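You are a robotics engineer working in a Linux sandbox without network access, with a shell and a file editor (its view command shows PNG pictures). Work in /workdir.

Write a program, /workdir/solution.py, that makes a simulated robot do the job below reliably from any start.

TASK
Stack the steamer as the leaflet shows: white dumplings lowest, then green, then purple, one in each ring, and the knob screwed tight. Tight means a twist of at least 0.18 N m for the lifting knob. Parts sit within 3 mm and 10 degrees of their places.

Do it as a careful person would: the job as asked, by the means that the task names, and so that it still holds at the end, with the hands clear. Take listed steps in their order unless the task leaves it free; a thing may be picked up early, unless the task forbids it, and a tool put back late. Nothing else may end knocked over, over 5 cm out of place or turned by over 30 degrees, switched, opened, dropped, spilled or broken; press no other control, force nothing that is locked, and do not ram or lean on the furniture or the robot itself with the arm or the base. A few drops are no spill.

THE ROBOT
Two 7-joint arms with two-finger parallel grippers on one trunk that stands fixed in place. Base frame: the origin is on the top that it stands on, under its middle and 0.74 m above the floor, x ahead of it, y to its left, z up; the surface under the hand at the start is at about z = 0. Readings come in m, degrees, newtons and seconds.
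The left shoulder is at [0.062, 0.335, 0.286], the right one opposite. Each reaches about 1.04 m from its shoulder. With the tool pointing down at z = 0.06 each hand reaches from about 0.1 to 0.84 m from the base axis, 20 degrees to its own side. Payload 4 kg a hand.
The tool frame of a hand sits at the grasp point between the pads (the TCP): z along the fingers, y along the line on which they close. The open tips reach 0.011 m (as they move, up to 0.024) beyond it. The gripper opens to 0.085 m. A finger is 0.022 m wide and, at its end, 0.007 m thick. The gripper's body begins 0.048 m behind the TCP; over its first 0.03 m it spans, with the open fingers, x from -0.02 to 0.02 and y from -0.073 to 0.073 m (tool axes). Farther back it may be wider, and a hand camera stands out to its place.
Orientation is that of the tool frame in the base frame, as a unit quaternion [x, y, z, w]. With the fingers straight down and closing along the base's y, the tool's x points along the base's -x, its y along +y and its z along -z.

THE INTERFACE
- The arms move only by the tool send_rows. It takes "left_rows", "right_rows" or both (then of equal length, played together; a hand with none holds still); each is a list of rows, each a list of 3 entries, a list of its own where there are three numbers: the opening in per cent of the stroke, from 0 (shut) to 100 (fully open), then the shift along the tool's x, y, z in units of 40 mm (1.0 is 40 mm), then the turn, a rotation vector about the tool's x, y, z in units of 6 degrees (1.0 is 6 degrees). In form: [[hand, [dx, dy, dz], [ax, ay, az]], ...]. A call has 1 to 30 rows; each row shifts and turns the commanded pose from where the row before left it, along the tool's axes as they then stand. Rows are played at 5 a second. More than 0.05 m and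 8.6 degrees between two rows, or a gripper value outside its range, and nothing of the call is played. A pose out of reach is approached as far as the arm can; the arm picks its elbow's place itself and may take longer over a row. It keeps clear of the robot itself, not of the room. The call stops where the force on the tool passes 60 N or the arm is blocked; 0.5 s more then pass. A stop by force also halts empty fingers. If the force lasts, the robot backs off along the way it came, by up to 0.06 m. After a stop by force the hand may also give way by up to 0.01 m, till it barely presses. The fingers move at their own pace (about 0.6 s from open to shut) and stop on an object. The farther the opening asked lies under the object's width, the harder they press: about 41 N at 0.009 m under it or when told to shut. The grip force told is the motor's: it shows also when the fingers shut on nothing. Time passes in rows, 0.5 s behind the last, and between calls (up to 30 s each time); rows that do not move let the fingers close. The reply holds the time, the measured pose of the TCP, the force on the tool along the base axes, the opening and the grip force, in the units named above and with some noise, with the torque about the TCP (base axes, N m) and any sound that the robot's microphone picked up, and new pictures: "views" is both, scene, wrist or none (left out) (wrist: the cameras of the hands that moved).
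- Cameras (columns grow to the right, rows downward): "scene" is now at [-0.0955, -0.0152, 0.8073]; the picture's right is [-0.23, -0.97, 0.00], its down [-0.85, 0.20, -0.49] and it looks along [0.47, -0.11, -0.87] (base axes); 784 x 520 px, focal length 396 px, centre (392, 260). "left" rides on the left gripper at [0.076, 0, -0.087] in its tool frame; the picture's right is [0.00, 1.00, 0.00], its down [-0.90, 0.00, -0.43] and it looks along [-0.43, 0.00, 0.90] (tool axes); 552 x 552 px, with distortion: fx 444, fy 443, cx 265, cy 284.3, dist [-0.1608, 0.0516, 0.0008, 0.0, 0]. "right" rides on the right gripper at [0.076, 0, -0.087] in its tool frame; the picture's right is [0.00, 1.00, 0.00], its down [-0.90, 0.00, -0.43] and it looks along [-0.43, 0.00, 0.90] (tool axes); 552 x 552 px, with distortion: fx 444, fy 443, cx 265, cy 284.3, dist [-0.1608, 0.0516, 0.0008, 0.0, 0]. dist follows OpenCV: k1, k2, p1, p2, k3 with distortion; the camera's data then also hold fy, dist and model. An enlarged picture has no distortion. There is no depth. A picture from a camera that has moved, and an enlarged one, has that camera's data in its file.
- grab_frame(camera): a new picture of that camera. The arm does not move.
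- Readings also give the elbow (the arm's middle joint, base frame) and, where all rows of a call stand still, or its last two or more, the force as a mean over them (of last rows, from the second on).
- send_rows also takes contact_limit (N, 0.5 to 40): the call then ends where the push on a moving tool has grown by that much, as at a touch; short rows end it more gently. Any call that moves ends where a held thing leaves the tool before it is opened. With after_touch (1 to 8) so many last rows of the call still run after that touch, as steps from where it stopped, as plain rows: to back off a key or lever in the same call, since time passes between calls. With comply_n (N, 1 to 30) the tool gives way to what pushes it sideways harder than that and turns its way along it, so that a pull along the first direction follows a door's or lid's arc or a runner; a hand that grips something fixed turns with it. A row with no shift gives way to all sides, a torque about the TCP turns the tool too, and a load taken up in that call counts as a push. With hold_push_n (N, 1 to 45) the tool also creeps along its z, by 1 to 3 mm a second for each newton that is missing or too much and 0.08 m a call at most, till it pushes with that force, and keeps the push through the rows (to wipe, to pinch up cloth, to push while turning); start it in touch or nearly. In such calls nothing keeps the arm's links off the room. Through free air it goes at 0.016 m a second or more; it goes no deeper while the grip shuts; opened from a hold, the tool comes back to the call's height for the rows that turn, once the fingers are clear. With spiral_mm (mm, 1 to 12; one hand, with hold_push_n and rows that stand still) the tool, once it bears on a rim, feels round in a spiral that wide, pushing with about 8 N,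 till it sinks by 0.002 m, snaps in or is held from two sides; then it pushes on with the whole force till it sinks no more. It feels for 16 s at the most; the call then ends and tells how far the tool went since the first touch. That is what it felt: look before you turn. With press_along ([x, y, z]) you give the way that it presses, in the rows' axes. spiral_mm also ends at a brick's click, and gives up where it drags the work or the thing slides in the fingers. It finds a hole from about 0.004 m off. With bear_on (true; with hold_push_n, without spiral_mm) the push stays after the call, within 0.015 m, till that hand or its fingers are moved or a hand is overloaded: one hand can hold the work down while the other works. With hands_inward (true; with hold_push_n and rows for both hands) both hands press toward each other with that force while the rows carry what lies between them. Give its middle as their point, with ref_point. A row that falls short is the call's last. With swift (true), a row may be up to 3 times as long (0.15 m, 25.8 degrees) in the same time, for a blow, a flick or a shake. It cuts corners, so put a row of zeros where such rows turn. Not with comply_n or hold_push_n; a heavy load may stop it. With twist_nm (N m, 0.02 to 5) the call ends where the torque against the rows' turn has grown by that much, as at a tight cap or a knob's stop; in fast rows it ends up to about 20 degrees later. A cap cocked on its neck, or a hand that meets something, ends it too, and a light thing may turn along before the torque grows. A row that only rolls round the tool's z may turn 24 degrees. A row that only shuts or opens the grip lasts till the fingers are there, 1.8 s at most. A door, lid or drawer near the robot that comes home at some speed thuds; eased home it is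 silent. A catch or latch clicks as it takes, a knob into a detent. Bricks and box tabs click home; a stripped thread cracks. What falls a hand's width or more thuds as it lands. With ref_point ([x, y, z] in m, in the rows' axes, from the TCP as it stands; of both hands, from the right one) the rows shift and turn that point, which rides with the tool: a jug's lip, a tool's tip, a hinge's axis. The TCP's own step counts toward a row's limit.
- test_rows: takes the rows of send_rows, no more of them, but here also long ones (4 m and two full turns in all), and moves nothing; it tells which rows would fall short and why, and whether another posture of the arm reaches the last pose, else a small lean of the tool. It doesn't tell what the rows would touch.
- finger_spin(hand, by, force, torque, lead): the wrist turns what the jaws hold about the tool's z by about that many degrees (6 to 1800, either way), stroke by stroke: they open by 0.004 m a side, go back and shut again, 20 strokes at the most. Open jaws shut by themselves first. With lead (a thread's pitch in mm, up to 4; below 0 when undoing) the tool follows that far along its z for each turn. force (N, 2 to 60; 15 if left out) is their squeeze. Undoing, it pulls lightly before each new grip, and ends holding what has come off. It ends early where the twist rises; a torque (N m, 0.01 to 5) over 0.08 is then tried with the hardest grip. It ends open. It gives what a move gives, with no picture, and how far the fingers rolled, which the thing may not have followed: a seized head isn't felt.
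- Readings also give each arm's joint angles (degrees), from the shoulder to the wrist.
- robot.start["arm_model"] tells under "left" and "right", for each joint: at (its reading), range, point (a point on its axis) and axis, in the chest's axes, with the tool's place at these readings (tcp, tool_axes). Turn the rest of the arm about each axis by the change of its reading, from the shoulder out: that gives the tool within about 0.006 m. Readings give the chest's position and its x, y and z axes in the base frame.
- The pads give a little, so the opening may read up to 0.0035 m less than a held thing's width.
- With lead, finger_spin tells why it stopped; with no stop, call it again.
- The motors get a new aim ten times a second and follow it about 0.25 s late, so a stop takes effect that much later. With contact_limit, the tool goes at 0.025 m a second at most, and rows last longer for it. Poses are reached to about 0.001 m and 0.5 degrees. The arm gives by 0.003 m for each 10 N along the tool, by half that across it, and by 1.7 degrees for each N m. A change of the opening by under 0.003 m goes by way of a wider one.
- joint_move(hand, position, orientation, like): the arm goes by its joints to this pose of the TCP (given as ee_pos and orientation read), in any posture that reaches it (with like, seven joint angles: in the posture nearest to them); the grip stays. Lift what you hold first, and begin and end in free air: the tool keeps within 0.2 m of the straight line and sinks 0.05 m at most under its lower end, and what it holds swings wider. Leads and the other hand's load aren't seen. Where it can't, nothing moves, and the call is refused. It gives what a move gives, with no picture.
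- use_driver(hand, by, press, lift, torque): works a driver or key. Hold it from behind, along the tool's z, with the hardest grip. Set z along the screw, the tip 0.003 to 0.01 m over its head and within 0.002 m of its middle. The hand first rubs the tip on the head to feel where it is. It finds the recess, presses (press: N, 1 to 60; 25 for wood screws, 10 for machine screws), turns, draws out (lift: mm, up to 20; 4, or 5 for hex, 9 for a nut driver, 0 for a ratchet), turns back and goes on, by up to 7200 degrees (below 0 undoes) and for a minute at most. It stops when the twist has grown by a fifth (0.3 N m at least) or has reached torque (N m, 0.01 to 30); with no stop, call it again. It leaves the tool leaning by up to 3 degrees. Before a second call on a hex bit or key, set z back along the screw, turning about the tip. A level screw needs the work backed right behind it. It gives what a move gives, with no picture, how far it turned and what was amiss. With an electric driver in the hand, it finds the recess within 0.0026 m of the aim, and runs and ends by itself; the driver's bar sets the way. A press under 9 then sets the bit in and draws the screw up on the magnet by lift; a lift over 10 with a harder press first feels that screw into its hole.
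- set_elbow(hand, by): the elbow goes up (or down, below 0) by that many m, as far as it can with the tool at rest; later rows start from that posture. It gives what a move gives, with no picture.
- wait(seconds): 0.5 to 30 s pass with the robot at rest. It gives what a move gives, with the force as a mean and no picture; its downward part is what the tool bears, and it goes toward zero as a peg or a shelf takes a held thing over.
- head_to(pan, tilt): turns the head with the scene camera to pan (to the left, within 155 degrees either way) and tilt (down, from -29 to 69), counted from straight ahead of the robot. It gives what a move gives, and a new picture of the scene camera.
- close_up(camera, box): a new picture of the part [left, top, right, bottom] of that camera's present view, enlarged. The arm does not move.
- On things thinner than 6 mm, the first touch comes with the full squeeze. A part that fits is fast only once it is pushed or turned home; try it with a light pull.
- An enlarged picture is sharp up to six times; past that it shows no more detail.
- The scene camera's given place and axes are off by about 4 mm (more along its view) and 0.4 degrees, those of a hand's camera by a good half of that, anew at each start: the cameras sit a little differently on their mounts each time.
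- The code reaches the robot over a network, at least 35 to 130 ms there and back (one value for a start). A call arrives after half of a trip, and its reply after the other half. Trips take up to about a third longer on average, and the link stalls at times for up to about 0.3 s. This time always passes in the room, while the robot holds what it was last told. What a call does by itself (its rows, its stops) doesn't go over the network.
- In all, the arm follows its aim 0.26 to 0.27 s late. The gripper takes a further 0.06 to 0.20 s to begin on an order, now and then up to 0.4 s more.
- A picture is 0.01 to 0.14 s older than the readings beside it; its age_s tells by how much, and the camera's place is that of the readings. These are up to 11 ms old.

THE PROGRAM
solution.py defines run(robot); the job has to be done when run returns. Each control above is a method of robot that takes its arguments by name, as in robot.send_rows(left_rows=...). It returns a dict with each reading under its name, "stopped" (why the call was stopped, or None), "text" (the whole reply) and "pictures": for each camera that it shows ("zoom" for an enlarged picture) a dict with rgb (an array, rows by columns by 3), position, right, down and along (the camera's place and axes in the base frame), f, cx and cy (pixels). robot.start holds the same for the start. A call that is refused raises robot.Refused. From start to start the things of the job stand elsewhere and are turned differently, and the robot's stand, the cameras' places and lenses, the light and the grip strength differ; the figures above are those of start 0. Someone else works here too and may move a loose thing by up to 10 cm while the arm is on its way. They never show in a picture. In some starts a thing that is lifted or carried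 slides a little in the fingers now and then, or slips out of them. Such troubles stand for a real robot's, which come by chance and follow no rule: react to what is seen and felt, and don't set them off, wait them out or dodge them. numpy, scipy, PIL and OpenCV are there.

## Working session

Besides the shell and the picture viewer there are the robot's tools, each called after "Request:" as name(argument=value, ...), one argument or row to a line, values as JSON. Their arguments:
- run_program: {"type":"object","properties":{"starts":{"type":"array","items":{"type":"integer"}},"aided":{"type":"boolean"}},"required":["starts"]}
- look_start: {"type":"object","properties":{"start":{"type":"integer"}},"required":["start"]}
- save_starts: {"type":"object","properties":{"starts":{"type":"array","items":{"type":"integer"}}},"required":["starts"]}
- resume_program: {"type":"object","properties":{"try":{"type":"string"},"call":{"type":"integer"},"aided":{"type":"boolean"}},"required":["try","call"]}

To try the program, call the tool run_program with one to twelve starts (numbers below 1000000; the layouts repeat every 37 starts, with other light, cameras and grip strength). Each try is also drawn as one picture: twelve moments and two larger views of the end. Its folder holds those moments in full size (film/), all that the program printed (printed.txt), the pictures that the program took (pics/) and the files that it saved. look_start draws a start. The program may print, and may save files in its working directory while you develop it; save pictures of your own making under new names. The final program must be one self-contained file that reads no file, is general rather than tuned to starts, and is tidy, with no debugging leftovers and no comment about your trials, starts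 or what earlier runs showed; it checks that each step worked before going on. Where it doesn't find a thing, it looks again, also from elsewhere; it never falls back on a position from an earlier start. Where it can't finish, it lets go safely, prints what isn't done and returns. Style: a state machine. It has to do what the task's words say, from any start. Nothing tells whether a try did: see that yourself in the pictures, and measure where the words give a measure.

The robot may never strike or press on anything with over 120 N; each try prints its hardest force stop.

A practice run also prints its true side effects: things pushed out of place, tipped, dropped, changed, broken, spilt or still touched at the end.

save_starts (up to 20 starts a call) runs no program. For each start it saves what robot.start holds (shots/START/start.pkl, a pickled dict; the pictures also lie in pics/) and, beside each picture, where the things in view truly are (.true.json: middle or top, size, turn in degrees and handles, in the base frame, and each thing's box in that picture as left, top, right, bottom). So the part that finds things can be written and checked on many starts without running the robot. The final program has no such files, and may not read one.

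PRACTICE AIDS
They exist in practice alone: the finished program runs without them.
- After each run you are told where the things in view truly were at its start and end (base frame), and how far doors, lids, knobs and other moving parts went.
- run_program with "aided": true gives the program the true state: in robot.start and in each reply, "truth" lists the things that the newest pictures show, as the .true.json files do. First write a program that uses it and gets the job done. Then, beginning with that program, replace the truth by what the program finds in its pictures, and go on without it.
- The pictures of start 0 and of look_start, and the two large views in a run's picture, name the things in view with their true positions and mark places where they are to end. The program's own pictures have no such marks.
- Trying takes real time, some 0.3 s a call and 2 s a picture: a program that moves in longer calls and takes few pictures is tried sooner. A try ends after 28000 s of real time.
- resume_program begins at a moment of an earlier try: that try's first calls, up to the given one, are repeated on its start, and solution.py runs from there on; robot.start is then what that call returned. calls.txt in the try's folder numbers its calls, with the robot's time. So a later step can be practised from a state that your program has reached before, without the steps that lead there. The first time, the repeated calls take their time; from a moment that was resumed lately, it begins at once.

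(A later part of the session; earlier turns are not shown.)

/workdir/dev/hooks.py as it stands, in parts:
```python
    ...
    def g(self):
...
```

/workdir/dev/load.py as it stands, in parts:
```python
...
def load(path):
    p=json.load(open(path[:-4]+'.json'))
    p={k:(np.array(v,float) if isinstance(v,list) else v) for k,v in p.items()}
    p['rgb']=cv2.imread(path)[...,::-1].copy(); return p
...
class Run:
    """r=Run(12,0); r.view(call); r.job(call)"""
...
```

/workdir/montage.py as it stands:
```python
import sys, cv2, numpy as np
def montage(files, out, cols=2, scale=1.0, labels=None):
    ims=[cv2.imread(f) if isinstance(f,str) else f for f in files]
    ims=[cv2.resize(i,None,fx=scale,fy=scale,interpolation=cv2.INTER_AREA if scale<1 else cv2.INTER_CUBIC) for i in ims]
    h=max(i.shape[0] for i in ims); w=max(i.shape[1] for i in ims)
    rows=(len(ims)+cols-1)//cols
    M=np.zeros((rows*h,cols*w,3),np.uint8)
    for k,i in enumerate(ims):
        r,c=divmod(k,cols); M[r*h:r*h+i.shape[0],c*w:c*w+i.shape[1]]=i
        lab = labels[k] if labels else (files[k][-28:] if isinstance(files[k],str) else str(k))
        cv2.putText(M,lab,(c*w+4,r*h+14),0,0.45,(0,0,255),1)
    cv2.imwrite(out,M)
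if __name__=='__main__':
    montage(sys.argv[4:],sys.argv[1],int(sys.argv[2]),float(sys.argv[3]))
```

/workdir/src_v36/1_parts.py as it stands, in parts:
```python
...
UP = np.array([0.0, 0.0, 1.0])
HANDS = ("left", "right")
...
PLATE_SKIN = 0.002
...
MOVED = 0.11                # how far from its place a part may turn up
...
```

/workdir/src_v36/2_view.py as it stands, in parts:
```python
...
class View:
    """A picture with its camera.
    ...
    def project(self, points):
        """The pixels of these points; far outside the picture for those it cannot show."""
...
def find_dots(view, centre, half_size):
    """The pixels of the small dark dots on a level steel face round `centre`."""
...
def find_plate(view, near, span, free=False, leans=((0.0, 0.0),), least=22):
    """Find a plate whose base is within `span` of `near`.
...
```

```bash
cd /workdir && grep -E "DROP|Stopped|Not done|tight\.|LEANT|gap |Traceback|Hindered" runs/036_*/printed.txt | cut -c1-220
```

```text
runs/036_start115/printed.txt:DROP 52 plate [  0.4166   0.3408   0.1824 111.9518  50.1029]
runs/036_start115/printed.txt:DROP 321 green dumpling [   0.2108    0.2025    0.2415 -105.426   -34.8036]
runs/036_start115/printed.txt:DROP 487 plate [  0.2554   0.5079   0.2041 135.0671  49.2853]
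runs/036_start115/printed.txt:DROP 619 purple dumpling [  0.0932  -0.1792   0.1605  30.2227 -15.8732]
runs/036_start115/printed.txt:DROP 678 sleeve [  0.104    0.1564   0.2107 134.7614  49.7054]
runs/036_start115/printed.txt:The steamer is stacked and its knob is tight.
runs/036_start120/printed.txt:DROP 185 sleeve [ 0.2196  0.1607  0.1638 89.9607 49.9066]
runs/036_start120/printed.txt:DROP 224 plate [  0.3707   0.4066   0.2394 108.8256  50.1039]
runs/036_start120/printed.txt:DROP 473 purple dumpling [  0.3038  -0.256    0.1373  60.1991 -24.7796]
runs/036_start120/printed.txt:DROP 660 knob [  0.1694   0.2393   0.2284 -74.8856   0.0213]
runs/036_start120/printed.txt:The steamer is stacked and its knob is tight.
runs/036_start124/printed.txt:DROP 198 sleeve [   0.3466    0.1838    0.2466 -129.415    50.1266]
runs/036_start124/printed.txt:DROP 245 plate [ 0.391   0.4119  0.2389 94.3131 49.7958]
runs/036_start124/printed.txt:DROP 310 green dumpling [  0.0918  -0.1676   0.2299  60.0269 -34.3472]
runs/036_start124/printed.txt:DROP 349 green dumpling [  0.3698  -0.2982   0.1135  59.9895 -15.7706]
runs/036_start124/printed.txt:DROP 485 sleeve [  0.1916   0.0738   0.2341 105.0459  49.9712]
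runs/036_start124/printed.txt:    RAISED Hindered('out of reach')
runs/036_start124/printed.txt:Stopped: could not find a sleeve.
runs/036_start124/printed.txt:Not done: sleeve, knob.
runs/036_start58/printed.txt:DROP 51 plate [  0.4659   0.2036   0.1358 -91.7432  49.8658]
runs/036_start58/printed.txt:DROP 114 white dumpling [  0.3008  -0.1684   0.1384  59.9521 -16.0087]
runs/036_start58/printed.txt:DROP 268 plate [  0.305    0.3566   0.158  135.2454  50.0274]
runs/036_start58/printed.txt:DROP 444 purple dumpling [  0.4613   0.0572   0.232  120.1543 -16.1151]
runs/036_start58/printed.txt:DROP 510 purple dumpling [   0.5602   -0.2665    0.1593 -150.026   -15.8658]
runs/036_start58/printed.txt:DROP 636 knob [ 0.2591  0.1403  0.2401 11.4782  0.    ]
runs/036_start58/printed.txt:The steamer is stacked and its knob is tight.
runs/036_start59/printed.txt:DROP 48 plate [ 0.3738  0.2389  0.2392 89.7013 50.0476]
runs/036_start59/printed.txt:DROP 193 white dumpling [  0.4289  -0.343    0.2414  94.5713 -16.0167]
runs/036_start59/printed.txt:DROP 407 sleeve [  0.2066  -0.0395   0.2121 149.8225  49.8161]
runs/036_start59/printed.txt:DROP 445 plate [  0.3608   0.2674   0.1821 106.4054  50.3009]
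runs/036_start59/printed.txt:DROP 652 plate [   0.3605    0.2763    0.1808 -163.2737   50.1138]
runs/036_start59/printed.txt:DROP 868 knob [  0.218    0.032    0.1835 134.9717  -0.0439]
runs/036_start59/printed.txt:The steamer is stacked and its knob is tight.
runs/036_start60/printed.txt:DROP 220 plate [ 0.414   0.5055  0.2394 65.0681 50.1658]
runs/036_start60/printed.txt:DROP 412 purple dumpling [  0.2235   0.0301   0.2431  11.1494 -15.726 ]
runs/036_start60/printed.txt:The steamer is stacked and its knob is tight.
runs/036_start62/printed.txt:DROP 252 green dumpling [  0.2783  -0.1435   0.1856  90.4236 -15.9284]
runs/036_start62/printed.txt:DROP 373 sleeve [  0.0996   0.1541   0.1894 119.9604  49.8169]
runs/036_start62/printed.txt:DROP 422 plate [ 0.3307  0.2359  0.2381 17.7539 49.9122]
runs/036_start62/printed.txt:The steamer is stacked and its knob is tight.
runs/036_start75/printed.txt:DROP 92 white dumpling [  0.2022  -0.2734   0.1126  45.104  -35.0056]
runs/036_start75/printed.txt:DROP 144 white dumpling [  0.1495  -0.3852   0.1603 -30.1869 -34.7818]
runs/036_start75/printed.txt:DROP 372 plate [  0.4     -0.1111   0.239  -17.3511  50.1561]
runs/036_start75/printed.txt:DROP 606 purple dumpling [  0.3545  -0.4229   0.1389  45.2848 -15.6579]
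runs/036_start75/printed.txt:DROP 762 knob [ 0.1663 -0.0305  0.2053 15.0606 -0.1287]
runs/036_start75/printed.txt:The steamer is stacked and its knob is tight.
runs/036_start76/printed.txt:   gap 58 left [ 0.264  0.778  0.097 -0.015  0.016  0.075  0.122]
runs/036_start76/printed.txt:   gap 59 left [ 0.266  0.778  0.097 -0.014  0.017  0.076  0.123]
runs/036_start76/printed.txt:DROP 61 plate [  0.4164   0.1562   0.2305 -91.9866  49.7638]
runs/036_start76/printed.txt:Stopped: could not calibrate a hand's camera.
runs/036_start76/printed.txt:Not done: white dumpling, white dumpling, white dumpling, white dumpling, sleeve, plate, green dumpling, green dumpling, green dumpling, green dumpling, sleeve, plate, purple dumpling, purple
runs/036_start94/printed.txt:Stopped: could not find the stand and a plate.
runs/036_start94/printed.txt:Not done: plate, white dumpling, white dumpling, white dumpling, white dumpling, sleeve, plate, green dumpling, green dumpling, green dumpling, green dumpling, sleeve, plate, purple dumpling,
```

```bash
cd /workdir && cut -c1-260 runs/036_start94/printed.txt | head -90; echo ------; cut -c1-260 runs/036_start76/printed.txt | head -120
```

```text
[   0.0] #0 look_round
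[  18.3] #10 find_stand
    stand [0.3621 0.1506 0.    ] 0.0 {'plate': 3, 'white ': 0, 'green ': 0, 'purple': 0, 'sleeve': 0, 'knob': 0}
[  21.6] #18 calibrate
    mounts [0. 0. 0. 0. 0. 0.] [0. 0. 0. 0. 0. 0.]
[  37.0] #34 find_stand
    stand [0.3574 0.1503 0.    ] 0.0 {'plate': 3, 'white ': 0, 'green ': 0, 'purple': 0, 'sleeve': 0, 'knob': 0}
[  45.8] #45 calibrate
    mounts [0. 0. 0. 0. 0. 0.] [0. 0. 0. 0. 0. 0.]
[  62.0] #61 find_stand
    stand [0.3577 0.1484 0.    ] 0.0 {'plate': 3, 'white ': 0, 'green ': 0, 'purple': 0, 'sleeve': 0, 'knob': 0}
[  70.5] #72 calibrate
    mounts [0. 0. 0. 0. 0. 0.] [0. 0. 0. 0. 0. 0.]
[  85.9] #88 find_stand
    stand [0.3574 0.1497 0.    ] 0.0 {'plate': 3, 'white ': 0, 'green ': 0, 'purple': 0, 'sleeve': 0, 'knob': 0}
[  94.8] #99 calibrate
    mounts [0. 0. 0. 0. 0. 0.] [0. 0. 0. 0. 0. 0.]
[ 109.7] #115 find_stand
    stand [0.3575 0.1488 0.    ] 0.0 {'plate': 3, 'white ': 0, 'green ': 0, 'purple': 0, 'sleeve': 0, 'knob': 0}
[ 118.2] #126 calibrate
    mounts [0. 0. 0. 0. 0. 0.] [0. 0. 0. 0. 0. 0.]
[ 137.8] #142 find_stand
    RAISED CannotFinish('could not find the stand and a plate')
Stopped: could not find the stand and a plate.
[ 137.8] #142 give_up
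[ 137.8] #142 finish
Not done: plate, white dumpling, white dumpling, white dumpling, white dumpling, sleeve, plate, green dumpling, green dumpling, green dumpling, green dumpling, sleeve, plate, purple dumpling, purple dumpling, purple dumpling, purple dumpling, sleeve, knob.
                                                                                                                                                                                                                                                                    
END stacked 0 clock 155.6
------
[   0.0] #0 look_round
[  21.0] #10 find_stand
    stand [ 0.2968 -0.05    0.    ] 0.0 {'plate': 3, 'white ': 0, 'green ': 0, 'purple': 0, 'sleeve': 0, 'knob': 0}
[  24.7] #18 calibrate
    mounts [ 0.0015 -0.0008 -0.0015 -0.0028 -0.0014 -0.0003] [0. 0. 0. 0. 0. 0.]
[  49.9] #32 measure_rod
    stand [ 0.296 -0.05   0.   ] 0.0 [('steamer ', [0.267, -0.049, 0.093], -179.0, 0)]
[  53.9] #38 measure_rod
    stand [ 0.2672 -0.0479  0.    ] 0.0 [('steamer ', [0.267, -0.049, 0.093], -179.0, 0)]
[  55.5] #41 measure_rod
    stand [ 0.2662 -0.048   0.    ] 1.0 [('steamer ', [0.267, -0.049, 0.093], -179.0, 0)]
[  58.3] #47 take_stock
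    cpu 2.6
    stand [ 0.2662 -0.048   0.    ] 1.0 {'plate': 3, 'white ': 3, 'green ': 3, 'purple': 4, 'sleeve': 3, 'knob': 1}
    mount [-0.0013 -0.004  -0.0007 -0.0007  0.0044  0.0112] room 0.748 0.546 -0.648 [ 0.6017 -0.0169  0.1369] 2
[  58.3] #47 choose
    pick left plate [0.4158 0.1458 0.004 ] grip [-92.1598  50.    ] cost 8.1 rest   cpu 0.5
[  58.3] #47 approach
    sight 54 True [0.4156 0.1459 0.004 ] d [-0.2187  0.1752] ('steaming', [0.416, 0.146, 0.013], -35.0, 0)
[  76.3] #54 grasp
    sight 56 True [0.4157 0.1455 0.004 ] d [ 0.0983 -0.3847] ('steaming', [0.416, 0.146, 0.013], -35.0, 0)
   gap 58 left [ 0.264  0.778  0.097 -0.015  0.016  0.075  0.122]
   c 58 send_rows left [0.4167, 0.155, 0.0324] F [-0.6, -0.1, -0.2] M [-0.01, 0.0, -0.02] op 0.0307 0.1  {} 
   gap 59 left [ 0.266  0.778  0.097 -0.014  0.017  0.076  0.123]
[  82.6] #59 carry
DROP 61 plate [  0.4164   0.1562   0.2305 -91.9866  49.7638]
    RAISED Slipped()
[  86.3] #62 recover
[  89.0] #64 inspect
[  91.8] #67 measure_rod
    stand [ 0.2666 -0.0483  0.    ] 0.8 [('steamer ', [0.267, -0.049, 0.093], -179.0, 0)]
[  94.5] #73 choose
    pick left plate [0.2499 0.3138 0.004 ] grip [-213.176   50.   ] cost 3.7    cpu 0.5
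[  94.5] #73 approach
    sight 76 True [0.2495 0.3123 0.004 ] d [-0.318  -1.5036] ('steaming', [0.25, 0.312, 0.013], -90.0, 0)
[  99.1] #76 grasp
    sight 78 True [0.2498 0.3121 0.004 ] d [ 0.2491 -0.1595] ('steaming', [0.25, 0.312, 0.013], -90.0, 0)
   c 80 send_rows left [0.2574, 0.3075, 0.0323] F [-0.3, 0.3, 0.0] M [0.04, -0.03, 0.0] op 0.0307 0.1  {} 
[ 107.0] #81 carry
[ 113.3] #84 thread_on
    held 85 True [0.2351 0.1421 0.0335] tilt 0.1 turn 0.0
   c 88 send_rows left [0.2709, -0.0406, 0.0804] F [1.0, -0.6, -1.4] M [0.03, -0.01, 0.02] op 0.0222 29.8  {} 
   c 89 send_rows left [0.2717, -0.0408, 0.0615] F [-0.6, 0.4, -0.8] M [0.02, 0.02, -0.03] op 0.0222 29.8  {} 
   c 90 send_rows left [0.2717, -0.0404, 0.0564] F [-1.9, -0.9, 0.9] M [-0.01, 0.09, -0.01] op 0.0222 29.7 stopped in row 8 (left hand): TOUCH {} 
    felt 0.2 off [-0.1468 -0.139 ]
[ 128.4] #92 inspect
    stacked 1 stand [ 0.2671 -0.0486  0.    ] 0.8 offs [] loose on it []
[ 130.2] #95 choose
[ 130.2] #95 calibrate
    mounts [ 0.0015 -0.0008 -0.0015 -0.0028 -0.0014 -0.0003] [0. 0. 0. 0. 0. 0.]
[ 154.8] #114 calibrate
    mounts [ 0.0015 -0.0008 -0.0015 -0.0028 -0.0014 -0.0003] [0. 0. 0. 0. 0. 0.]
[ 166.6] #129 calibrate
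    mounts [ 0.0015 -0.0008 -0.0015 -0.0028 -0.0014 -0.0003] [0. 0. 0. 0. 0. 0.]
[ 181.4] #144 calibrate
    mounts [ 0.0015 -0.0008 -0.0015 -0.0028 -0.0014 -0.0003] [0. 0. 0. 0. 0. 0.]
[ 194.3] #159 calibrate
    mounts [ 0.0015 -0.0008 -0.0015 -0.0028 -0.0014 -0.0003] [0. 0. 0. 0. 0. 0.]
[ 206.1] #174 calibrate
    RAISED CannotFinish("could not calibrate a hand's camera")
Stopped: could not calibrate a hand's camera.
[ 206.1] #174 give_up
[ 206.1] #174 finish
Not done: white dumpling, white dumpling, white dumpling, white dumpling, sleeve, plate, green dumpling, green dumpling, green dumpling, green dumpling, sleeve, plate, purple dumpling, purple dumpling, purple dumpling, purple dumpling, sleeve, knob.
                                                                                                                                                                                                                                                                    
END stacked 1 clock 212.5
```

```bash
cd /workdir && cat > tmp/t8.py <<'E'
exec(open('/workdir/dev/load.py').read())
for s,lo,hi in ((94,18,34),(94,45,61),(76,95,114),(76,114,129)):
    r=Run(36,s) if s!=94 else None
    d=f'runs/036_start{s}'
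    calls=[l.split() for l in open(d+'/calls.txt') if l[0].isdigit()]
    print(s,[(c[0],c[-1]) for c in calls if lo<=int(c[0])<=hi])
E
python tmp/t8.py; ls runs/036_start94/pics | head -60; ls runs/036_start94; cat src/3_room.py | sed -n 1,80p
```

```text
94 [('18', 'close_up'), ('19', 'joint_move'), ('20', 'test_rows'), ('21', 'send_rows'), ('22', 'grab_frame'), ('23', 'test_rows'), ('24', 'send_rows'), ('25', 'grab_frame'), ('26', 'test_rows'), ('27', 'send_rows'), ('28', 'grab_frame'), ('29', 'test_rows'), ('30', 'send_rows'), ('31', 'grab_frame'), ('32', 'test_rows'), ('33', 'send_rows'), ('34', 'grab_frame')]
94 [('45', 'close_up'), ('46', 'joint_move'), ('47', 'test_rows'), ('48', 'send_rows'), ('49', 'grab_frame'), ('50', 'test_rows'), ('51', 'send_rows'), ('52', 'grab_frame'), ('53', 'test_rows'), ('54', 'send_rows'), ('55', 'grab_frame'), ('56', 'test_rows'), ('57', 'send_rows'), ('58', 'grab_frame'), ('59', 'test_rows'), ('60', 'send_rows'), ('61', 'grab_frame')]
76 [('95', 'grab_frame'), ('96', 'test_rows'), ('97', 'send_rows'), ('98', 'joint_move'), ('99', 'joint_move'), ('100', 'test_rows'), ('101', 'send_rows'), ('102', 'grab_frame'), ('103', 'test_rows'), ('104', 'send_rows'), ('105', 'grab_frame'), ('106', 'test_rows'), ('107', 'send_rows'), ('108', 'grab_frame'), ('109', 'test_rows'), ('110', 'send_rows'), ('111', 'grab_frame'), ('112', 'test_rows'), ('113', 'send_rows'), ('114', 'grab_frame')]
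76 [('114', 'grab_frame'), ('115', 'test_rows'), ('116', 'send_rows'), ('117', 'grab_frame'), ('118', 'test_rows'), ('119', 'send_rows'), ('120', 'grab_frame'), ('121', 'test_rows'), ('122', 'send_rows'), ('123', 'grab_frame'), ('124', 'test_rows'), ('125', 'send_rows'), ('126', 'grab_frame'), ('127', 'test_rows'), ('128', 'send_rows'), ('129', 'grab_frame')]
000_left.json
000_left.png
000_right.json
000_right.png
000_scene.json
000_scene.png
001_scene.json
001_scene.png
002_scene.json
002_scene.png
011_left.json
011_left.png
012_right.json
012_right.png
013_scene.json
013_scene.png
014_zoom.json
014_zoom.png
015_scene.json
015_scene.png
016_zoom.json
016_zoom.png
017_zoom.json
017_zoom.png
018_zoom.json
018_zoom.png
019_zoom.json
019_zoom.png
020_zoom.json
020_zoom.png
025_left.json
025_left.png
028_left.json
028_left.png
031_left.json
031_left.png
035_left.json
035_left.png
038_left.json
038_left.png
043_scene.json
043_scene.png
044_zoom.json
044_zoom.png
045_scene.json
045_scene.png
046_zoom.json
046_zoom.png
047_zoom.json
047_zoom.png
048_zoom.json
048_zoom.png
049_zoom.json
049_zoom.png
050_zoom.json
050_zoom.png
055_left.json
055_left.png
058_left.json
058_left.png
calls.txt
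film
film.png
pics
pics.pkl
printed.txt
solution.py

# ---------------------------------------------------------------- the room

@dataclass
class Box:
    centre: np.ndarray
    half: np.ndarray
    axes: np.ndarray = field(default_factory=lambda: np.eye(3))

    def local(self, points):
        return (points - self.centre) @ self.axes

    def face(self):
        """Points all over the side that faces the box's -x."""
        ticks = np.linspace(-1, 1, 30)
        face = np.stack(np.meshgrid([-1], ticks, ticks), -1).reshape(-1, 3)
        return self.centre + face * self.half @ self.axes.T

    def distance(self, points):
        beyond = np.abs(self.local(points)) - self.half
        return np.linalg.norm(np.maximum(beyond, 0), axis=-1) + np.minimum(beyond.max(-1), 0)


def box_between(low, high):
    low, high = np.array(low), np.array(high)
    return Box((low + high) / 2, (high - low) / 2)


@dataclass
class Room:
    """The table's edges, and the leaflet and trays on it."""

    back: float
    left: float
    right: float
    leaflet: Box
    trays: list

    def floor(self, point):
        """The height of the surface under a place."""
        on_tray = any((np.abs(tray.local(point)[:2]) < tray.half[:2]).all() for tray in self.trays)
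        return TRAY_FLOOR if on_tray else 0.0

    def on_table(self, points):
        x, y = points[..., 0], points[..., 1]
        return (x > -0.04) & (x < self.back - 0.015) & (y > self.right + 0.015) & (y < self.left - 0.005)

    def furniture(self):
        """The walls, the counter on the left with what stands on it, and the leaflet."""
        foot = self.leaflet.centre - self.leaflet.half[2] * self.leaflet.axes[:, 2]
        ahead = heading(bearing(self.leaflet.axes[:, 0]))
        prop = Box(foot + 0.15 * ahead + 0.05 * UP, np.array([0.08, LEAFLET_WIDTH / 2, 0.05]),
                   about_z(bearing(ahead)))
        counter = box_between((self.back - 0.63, self.left - 0.012, -1), (2, 2, 0.18))
        cooker = box_between((self.back - 0.37, self.left + 0.01, -1), (2, 2, 0.43))
        clutter = box_between((self.back - 0.55, self.left + 0.09, -1), (2, 2, 2))
        return [box_between((self.back, -2, -1), (2, 2, 2)), box_between((-2, -2, -1), (2, self.right, 2)),
                counter, cooker, clutter, self.leaflet, prop]

    def rims(self):
        boxes = []
        for tray, along, side in product(self.trays, (0, 1), (-1, 1)):
            half = tray.half.copy()
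            half[along] = 0.003
            boxes.append(Box(tray.centre + side * (tray.half[along] - 0.003) * tray.axes[:, along],
                             half, tray.axes))
        return boxes


def fit_tray(views, tray):
    """The tray with each of its sides moved to where the wood begins in these views."""
    shifts = np.arange(-0.02, 0.0205, 0.001)
    options = []
    for turn in np.arange(-2, 2.1, 0.5):
        axes, score, sides = about_z(turn) @ tray.axes, 0.0, []
        for along, side in product((0, 1), (-1, 1)):
            out = side * axes[:, along]
            line = tray.centre * [1, 1, 0] + tray.half[along] * out
            points = (line + shifts[:, None, None] * out
                      + np.linspace(-0.85, 0.85, 50)[:, None] * tray.half[1 - along] * axes[:, 1 - along])
```

```bash
cd /workdir && cat > tmp/t8.py <<'E'
exec(open('/workdir/dev/load.py').read())
def files(s):
    d=f'runs/036_start{s}'
    calls=[l.split() for l in open(d+'/calls.txt') if l[0].isdigit()]
    cs=[int(c[0]) for c in calls if c[-1] in('grab_frame','close_up','head_to')]
    fs=sorted((f for f in glob.glob(d+'/pics/*.png') if '/000_' not in f),key=lambda f:int(os.path.basename(f).split('_')[0]))
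    return dict(zip(cs,fs))
out=[];lab=[]
for s,cs,ats in ((94,(22,25,28,31,34,49,52),[(0.466,0.512,0.004),(0.466,0.346,0.004),(0.3,0.512,0.004)]),(76,(22,25,28,102,105,108,111,114,117,120),[(0.267,-0.0486,0.028),(0.416,0.312,0.004),(0.416,0.146,0.004),(0.25,0.312,0.004)])):
    F=files(s)
    for c in cs:
        if c not in F: continue
        v=View(load(F[c])); out.append(F[c]); lab.append(f'{s}:{c}')
        res=[]
        for at in ats:
            at=np.array(at); p=v.project(at[None])[0]
            if np.abs(p-276).max()>90: continue
            n=len(find_dots(v,at+PLATE_SKIN*UP,0.08)); f=find_plate(v,at,MOVED,free=True,least=22); f2=find_plate(v,at,0.02,free=True,least=22)
            res.append((at,n,f and (len(f.dots),f.at,round(f.lean,1)),f2 and (len(f2.dots),f2.at)))
        print(s,c,res)
montage(out,'tmp/m1.png',5,0.7,lab)
E
python tmp/t8.py
```

```text
94 22 [(array([0.466, 0.346, 0.004]), 89, (84, array([0.467 , 0.348 , 0.0136]), np.float64(0.5)), (84, array([0.467 , 0.348 , 0.0136])))]
94 25 [(array([0.466, 0.346, 0.004]), 88, (84, array([0.4649, 0.3509, 0.0124]), np.float64(0.5)), (84, array([0.4649, 0.3509, 0.0124])))]
94 28 [(array([0.466, 0.346, 0.004]), 86, (84, array([0.4684, 0.345 , 0.0134]), np.float64(0.4)), (84, array([0.4684, 0.345 , 0.0134])))]
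94 31 [(array([0.466, 0.346, 0.004]), 90, (84, array([0.4658, 0.3491, 0.0135]), np.float64(0.4)), (84, array([0.4658, 0.3491, 0.0135])))]
94 34 [(array([0.466, 0.346, 0.004]), 88, (84, array([0.4672, 0.3463, 0.0136]), np.float64(0.4)), (84, array([0.4672, 0.3463, 0.0136])))]
94 49 [(array([0.466, 0.346, 0.004]), 87, (84, array([0.4676, 0.3471, 0.0139]), np.float64(0.4)), (84, array([0.4676, 0.3471, 0.0139])))]
94 52 [(array([0.466, 0.346, 0.004]), 87, (84, array([0.465 , 0.3507, 0.0129]), np.float64(0.5)), (84, array([0.465 , 0.3507, 0.0129])))]
76 22 [(array([0.416, 0.146, 0.004]), 89, (84, array([0.414 , 0.1462, 0.0026]), np.float64(0.1)), (84, array([0.414 , 0.1462, 0.0026])))]
76 102 [(array([ 0.267 , -0.0486,  0.028 ]), 85, None, None)]
76 105 [(array([ 0.267 , -0.0486,  0.028 ]), 79, None, None)]
76 108 [(array([ 0.267 , -0.0486,  0.028 ]), 82, (80, array([ 0.2668, -0.0545,  0.0368]), np.float64(0.1)), (80, array([ 0.2668, -0.0545,  0.0368])))]
76 111 [(array([ 0.267 , -0.0486,  0.028 ]), 79, None, None)]
76 114 [(array([ 0.267 , -0.0486,  0.028 ]), 84, (79, array([ 0.2664, -0.0532,  0.0379]), np.float64(0.1)), (79, array([ 0.2664, -0.0532,  0.0379])))]
76 117 [(array([ 0.267 , -0.0486,  0.028 ]), 84, (84, array([ 0.2657, -0.0511,  0.039 ]), np.float64(0.2)), (84, array([ 0.2657, -0.0511,  0.039 ])))]
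76 120 [(array([ 0.267 , -0.0486,  0.028 ]), 79, (78, array([ 0.2646, -0.0468,  0.039 ]), np.float64(0.1)), (78, array([ 0.2646, -0.0468,  0.039 ])))]
```

View /workdir/tmp/m1.png

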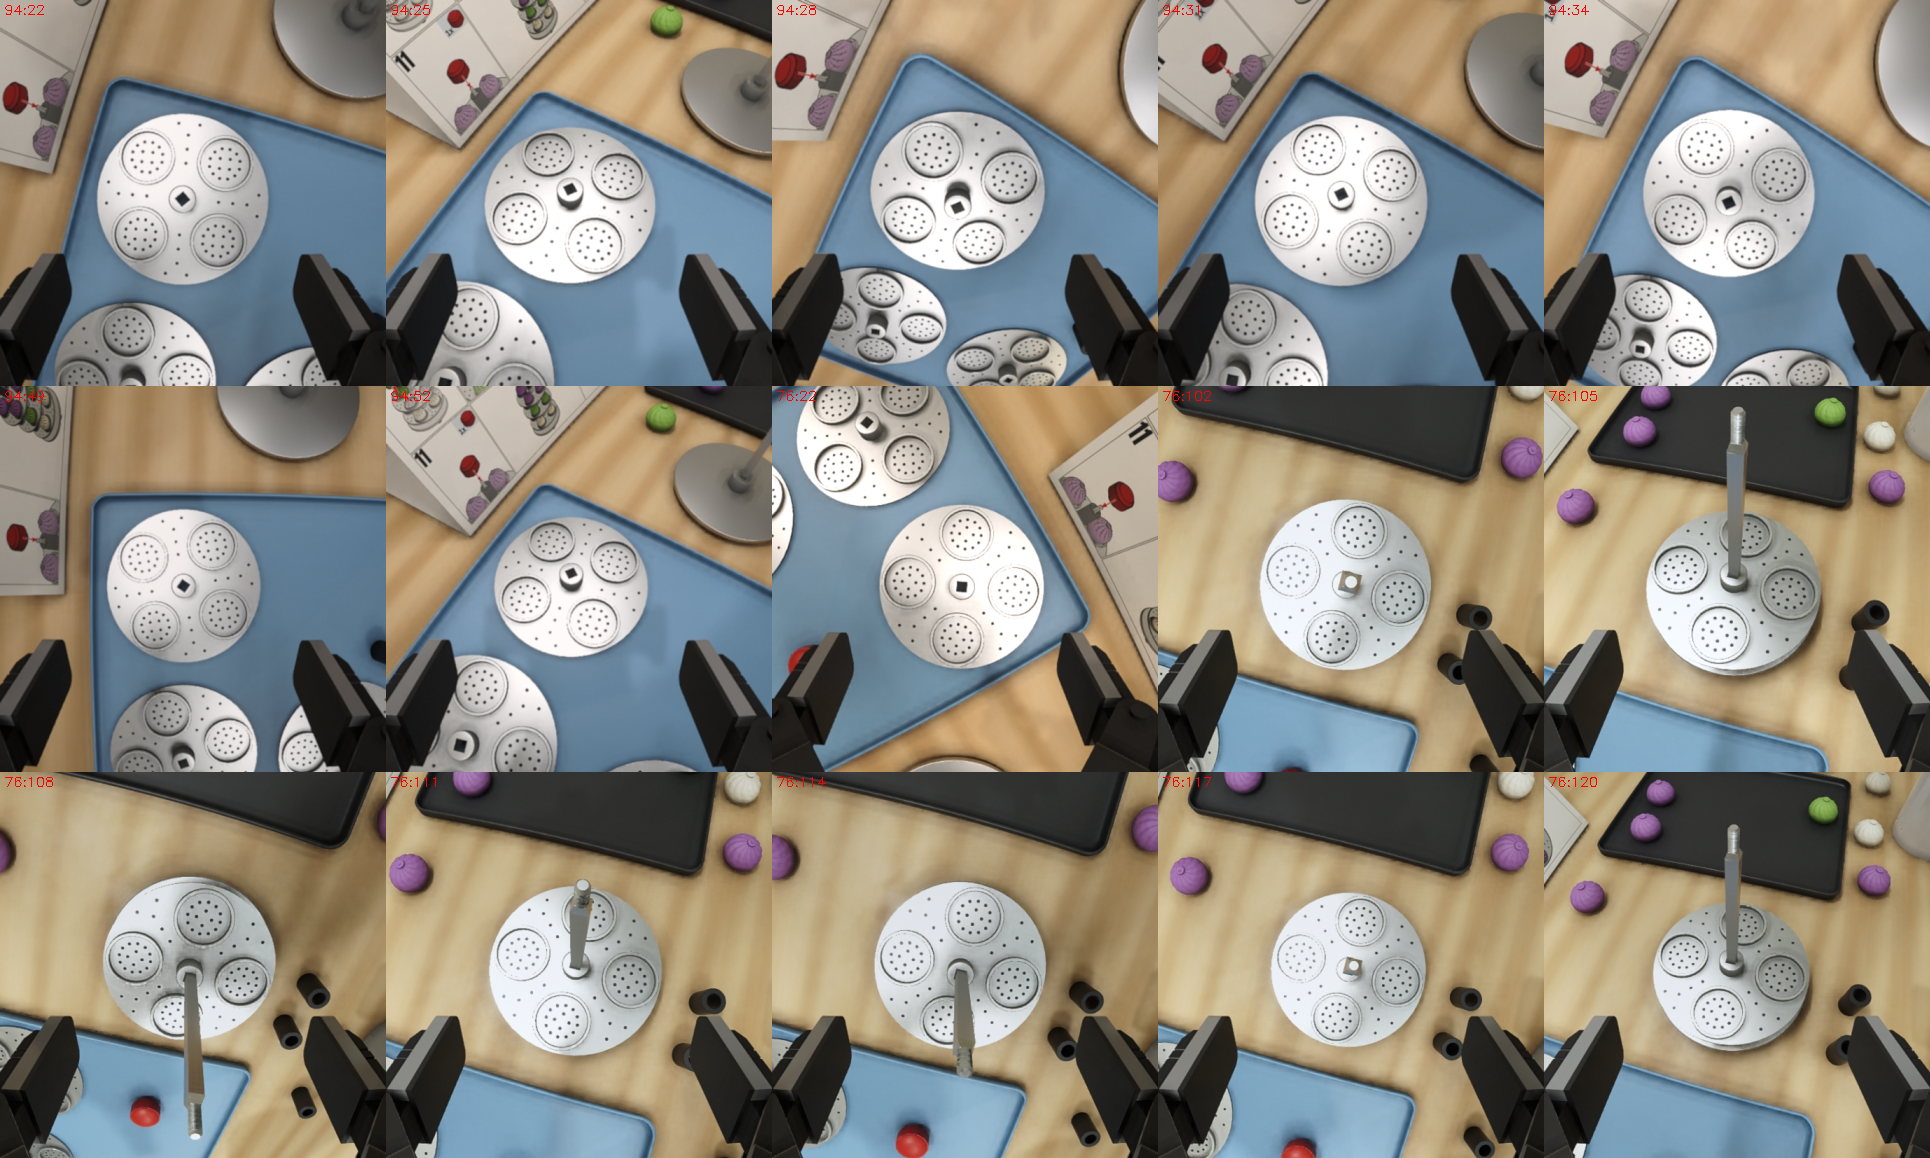

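```bash
cd /workdir && cat > tmp/t9.py <<'E'
exec(open('/workdir/dev/load.py').read())
import re
seen={}
for f in sorted(glob.glob('runs/0[23]*_start*/printed.txt')):
    s=int(f.split('start')[1].split('/')[0]); L=[l for l in open(f) if l.startswith('    mounts')]
    if not L: continue
    m=[np.array([float(x) for x in g.split()]) for g in re.findall(r'\[(.*?)\]',L[-1])]
    seen[s]=m
M=np.array([m for v in seen.values() for m in v if np.any(m)])
print(len(M),'std',M.std(0)*1000,'mean',M.mean(0)*1000,'max',np.abs(M).max(0)*1000); print(np.sort(M[:,2])*1000)
S=[]
for f in sorted(glob.glob('runs/03*_start*/printed.txt')):
    L=[l for l in open(f) if l.startswith('    mount [')]
    if L: S.append([float(x) for x in re.findall(r'\[(.*?)\]',L[-1])[0].split()])
S=np.array(S); print('scene',S.std(0)*1000,np.abs(S).max(0)*1000)
for s in (94,76,75,59,115):
    for h in HANDS:
        p=load(f'runs/036_start{s}/pics/000_{h}.png'); print(s,h,p['position'],p['along'],p['f'],p['fy'],p['cx'],p['cy'],p['dist'])
for s in range(0,20,3):
    st=pickle.load(open(f'shots/{s}/start.pkl','rb'))
    for h in HANDS:
        p=st['pictures'][h]; R=Rotation.from_quat(st[h+'_orientation']).as_matrix(); print(s,h,(np.array(p['position'])-st[h+'_ee_pos'])@R,np.array(p['along'])@R,p['f'])
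E
python tmp/t9.py
```

```text
136 std [1.2294 1.2735 2.6788 2.3493 2.1554 1.282 ] mean [ 0.1721  0.0743  1.5985 -0.7787  0.2794  0.1926] max [4.2 3.3 8.5 6.8 5.5 4. ]
[-5.7 -5.5 -5.  -3.7 -3.5 -3.3 -3.  -2.8 -2.5 -1.9 -1.8 -1.6 -1.5 -1.5 -1.3 -1.2 -1.2 -1.1 -1.  -1.  -0.9 -0.9 -0.8 -0.8 -0.7 -0.7 -0.6 -0.5 -0.4 -0.4 -0.4 -0.4 -0.3 -0.2 -0.1  0.   0.   0.   0.1
  0.1  0.1  0.1  0.3  0.3  0.3  0.4  0.4  0.4  0.5  0.5  0.6  0.6  0.6  0.6  0.6  0.7  0.7  0.7  0.8  0.8  0.8  0.8  1.1  1.2  1.3  1.5  1.6  1.7  1.7  1.7  1.8  1.8  1.9  1.9  2.   2.1  2.2  2.2
  2.2  2.2  2.2  2.4  2.5  2.5  2.5  2.6  2.6  2.7  2.8  2.8  2.8  2.8  2.9  2.9  2.9  3.   3.   3.   3.1  3.1  3.3  3.3  3.5  3.5  3.6  3.6  3.6  3.6  3.8  3.8  3.9  3.9  4.   4.   4.   4.3  4.4
  4.4  4.6  4.8  5.   5.3  5.4  5.4  5.5  5.5  5.6  5.8  6.1  6.3  6.3  6.5  6.6  7.3  7.6  8.5]
scene [2.5206 4.5442 4.4001 4.9218 2.9658 5.8418] [ 7.5 10.3 10.3 12.8  7.9 18.1]
94 left [0.3928 0.2736 0.406 ] [ 0.4308  0.0008 -0.9025] 444.0 443.0 265.0 284.3 [-0.1608  0.0516  0.0008  0.      0.    ]
94 right [ 0.2936 -0.0704  0.4396] [ 0.431   0.001  -0.9023] 444.0 443.0 265.0 284.3 [-0.1608  0.0516  0.0008  0.      0.    ]
76 left [ 0.4666 -0.017   0.4143] [ 0.4299 -0.0008 -0.9029] 444.0 443.0 265.0 284.3 [-0.1608  0.0516  0.0008  0.      0.    ]
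76 right [ 0.4025 -0.5352  0.39  ] [ 0.4298 -0.0008 -0.9029] 444.0 443.0 265.0 284.3 [-0.1608  0.0516  0.0008  0.      0.    ]
75 left [ 0.4665 -0.0256  0.423 ] [ 0.4301  0.     -0.9028] 444.0 443.0 265.0 284.3 [-0.1608  0.0516  0.0008  0.      0.    ]
75 right [ 0.3802 -0.5451  0.4148] [ 0.4305 -0.0007 -0.9025] 444.0 443.0 265.0 284.3 [-0.1608  0.0516  0.0008  0.      0.    ]
59 left [0.4647 0.0469 0.3894] [ 0.4292  0.0019 -0.9033] 444.0 443.0 265.0 284.3 [-0.1608  0.0516  0.0008  0.      0.    ]
59 right [ 0.3539 -0.5045  0.3699] [ 0.4295  0.0016 -0.9031] 444.0 443.0 265.0 284.3 [-0.1608  0.0516  0.0008  0.      0.    ]
115 left [0.3233 0.2299 0.3725] [ 0.4295 -0.0001 -0.9031] 444.0 443.0 265.0 284.3 [-0.1608  0.0516  0.0008  0.      0.    ]
115 right [ 0.2909 -0.082   0.4283] [ 0.4298 -0.0003 -0.903 ] 444.0 443.0 265.0 284.3 [-0.1608  0.0516  0.0008  0.      0.    ]
0 left [ 0.076   0.0012 -0.0875] [-0.4315  0.002   0.9021] 444.0
0 right [ 0.0755 -0.0007 -0.087 ] [-0.4309  0.0009  0.9024] 444.0
3 left [ 0.077  -0.001  -0.0875] [-0.4302  0.001   0.9027] 444.0
3 right [ 0.0751  0.0004 -0.0872] [-0.4312  0.0005  0.9023] 444.0
6 left [ 0.0754 -0.001  -0.0873] [-0.4308 -0.0013  0.9024] 444.0
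6 right [ 0.0758  0.0007 -0.0872] [-0.4294 -0.0015  0.9031] 444.0
9 left [ 0.0764 -0.0009 -0.0872] [-0.43   -0.0006  0.9028] 444.0
9 right [ 0.0754  0.0006 -0.0873] [-0.43   -0.0002  0.9028] 444.0
12 left [ 0.0766  0.0001 -0.0874] [-0.4302  0.0015  0.9027] 444.0
12 right [ 0.0748 -0.0001 -0.0871] [-0.4301  0.0012  0.9028] 444.0
15 left [ 0.0755  0.0012 -0.0876] [-0.4298 -0.0005  0.903 ] 444.0
15 right [ 0.0759 -0.0006 -0.0875] [-0.4289 -0.001   0.9034] 444.0
18 left [ 0.0759  0.0007 -0.0875] [-0.4304  0.0004  0.9026] 444.0
18 right [ 0.0753 -0.0007 -0.087 ] [-0.4303 -0.0009  0.9027] 444.0
```

```bash
cd /workdir && cat > tmp/t8.py <<'E'
exec(open('/workdir/dev/load.py').read())
def files(s):
    d=f'runs/036_start{s}'
    calls=[l.split() for l in open(d+'/calls.txt') if l[0].isdigit()]
    cs=[int(c[0]) for c in calls if c[-1] in('grab_frame','close_up','head_to')]
    fs=sorted((f for f in glob.glob(d+'/pics/*.png') if '/000_' not in f),key=lambda f:int(os.path.basename(f).split('_')[0]))
    return dict(zip(cs,fs))
for s,lo,cam,at in ((94,20,'left',(0.466,0.346,0.004)),(76,100,'right',(0.267,-0.0486,0.028))):
    F=files(s); at=np.array(at); rows=[]
    for c,f in F.items():
        if c<lo or cam not in f: continue
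        v=View(load(f))
        ok=[bool(find_plate(v,at+dz*UP,MOVED,free=True,least=40)) for dz in np.arange(-0.004,0.021,0.002)]
        fit=find_plate(v,at+0.01*UP,0.02,free=True,least=40)
        if not fit: print(s,c,None); continue
        D=(at-v.position)@v.axes[:,2]; e=(at-fit.at)@v.axes
        rows.append((D,e[2]))
        print(s,c,'D %.3f'%D,(e*1000).round(1),''.join('x' if o else '.' for o in ok))
    rows=np.array(rows); print('slope',np.polyfit(rows[:,0],rows[:,1],1))
E
python tmp/t8.py
```

```text
94 22 D 0.270 [ 1.5 -1.6  9.5] ...xxxxxxxx..
94 25 D 0.272 [ 1.5 -0.9  9.7] ...xxxxxxxx..
94 28 D 0.267 [ 1.6 -2.2  9.3] ....xxxxxxx..
94 31 D 0.269 [ 1.3 -1.2  9.8] ....xxxxxxxx.
94 34 D 0.270 [ 1.3 -1.9  9.4] ....xxxxxxxx.
94 49 D 0.301 [ 1.7 -1.   9.8] ...xxxxxxxxx.
94 52 D 0.302 [ 1.5 -0.5  9.9] ...xxxxxxxx..
94 55 D 0.300 [ 1.7 -2.   9.5] ...xxxxxxxx..
94 58 D 0.301 [ 1.9 -1.1 10. ] ...xxxxxxxxx.
94 61 D 0.300 [ 1.5 -1.6  9.3] ...xxxxxxxxx.
94 76 D 0.238 [ 1.2 -1.6 10.1] ....xxxxxxx..
94 79 D 0.243 [ 1.1 -0.8  9.9] ...xxxxxxx...
94 82 D 0.239 [ 1.  -2.3  9.5] ....xxxxxx...
94 85 D 0.242 [ 1.3 -1.2  9.6] ....xxxxxxx..
94 88 D 0.239 [ 1.3 -1.7  9.6] ....xxxxxxx..
94 103 D 0.270 [ 1.2 -1.4 10. ] ...xxxxxxxx..
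94 106 D 0.270 [ 1.1 -0.8  9.7] ...xxxxxxx...
94 109 D 0.270 [ 1.3 -2.1  9.3] ....xxxxxxx..
94 112 D 0.270 [ 1.4 -1.2  9.8] ...xxxxxxxx..
94 115 D 0.271 [ 1.4 -2.   9.6] ....xxxxxxx..
94 130 D 0.301 [ 1.3 -0.9  9.6] ...xxxxxxxxx.
94 133 D 0.300 [ 3.1 -0.1  9.7] ..xxxxxxxxx..
94 136 D 0.301 [ 3.2 -1.1  9.8] ...xxxxxxxx..
94 139 D 0.299 [ 3.1 -0.3  9.7] ...xxxxxxxxx.
94 142 D 0.299 [ 3.1 -1.   9.8] ...xxxxxxxxx.
slope [0.0004 0.0096]
76 102 D 0.272 [-1.6  1.8 11.1] ....xxxxxxxx.
76 105 D 0.268 [-1.8  2.4 11. ] ....xxxxxxxx.
76 108 D 0.270 [-1.7  1.3 10.3] ...xxxxxxxx..
76 111 D 0.270 [-1.7  2.4 10.8] ....xxxxxxxx.
76 114 D 0.271 [-1.8  1.8 10.6] ....xxxxxxx..
76 117 D 0.300 [-1.9  2.1 11. ] ....xxxxxxxxx
76 120 D 0.298 [-1.9  2.4 10.9] ....xxxxxxxx.
76 123 D 0.301 [-1.6  1.3 10.5] ...xxxxxxxx..
76 126 D 0.300 [-1.9  2.1 10.9] ....xxxxxxxx.
76 129 D 0.300 [-1.6  1.6 10.8] ....xxxxxxxx.
76 132 D 0.240 [-1.6  2.  10.9] .....xxxxxx..
76 135 D 0.240 [-1.9  2.8 10.8] .....xxxxxx..
76 138 D 0.240 [-1.6  1.6 10.5] ....xxxxxx...
76 141 D 0.240 [-1.7  1.9 11. ] ....xxxxxxx..
76 144 D 0.240 [-1.5  1.6 10.9] ....xxxxxxx..
76 147 D 0.270 [-1.9  2.2 10.9] ....xxxxxxxx.
76 150 D 0.268 [-1.9  2.4 10.9] .....xxxxxxx.
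76 153 D 0.269 [-1.4  1.6 10.6] ...xxxxxxx...
76 156 D 0.270 [-1.8  2.2 11.1] ....xxxxxxxx.
76 159 D 0.271 [-1.5  1.6 10.8] ....xxxxxxxx.
76 162 D 0.301 [-1.8  1.8 10.9] ....xxxxxxxxx
76 165 D 0.301 [-1.9  2.6 10.8] ....xxxxxxxx.
76 168 D 0.300 [-1.5  1.4 10.3] ...xxxxxxxx..
76 171 D 0.299 [-1.9  2.2 11. ] ....xxxxxxxx.
76 174 D 0.298 [-1.9  1.8 10.6] ...xxxxxxxxx.
slope [-0.0009  0.0111]
```

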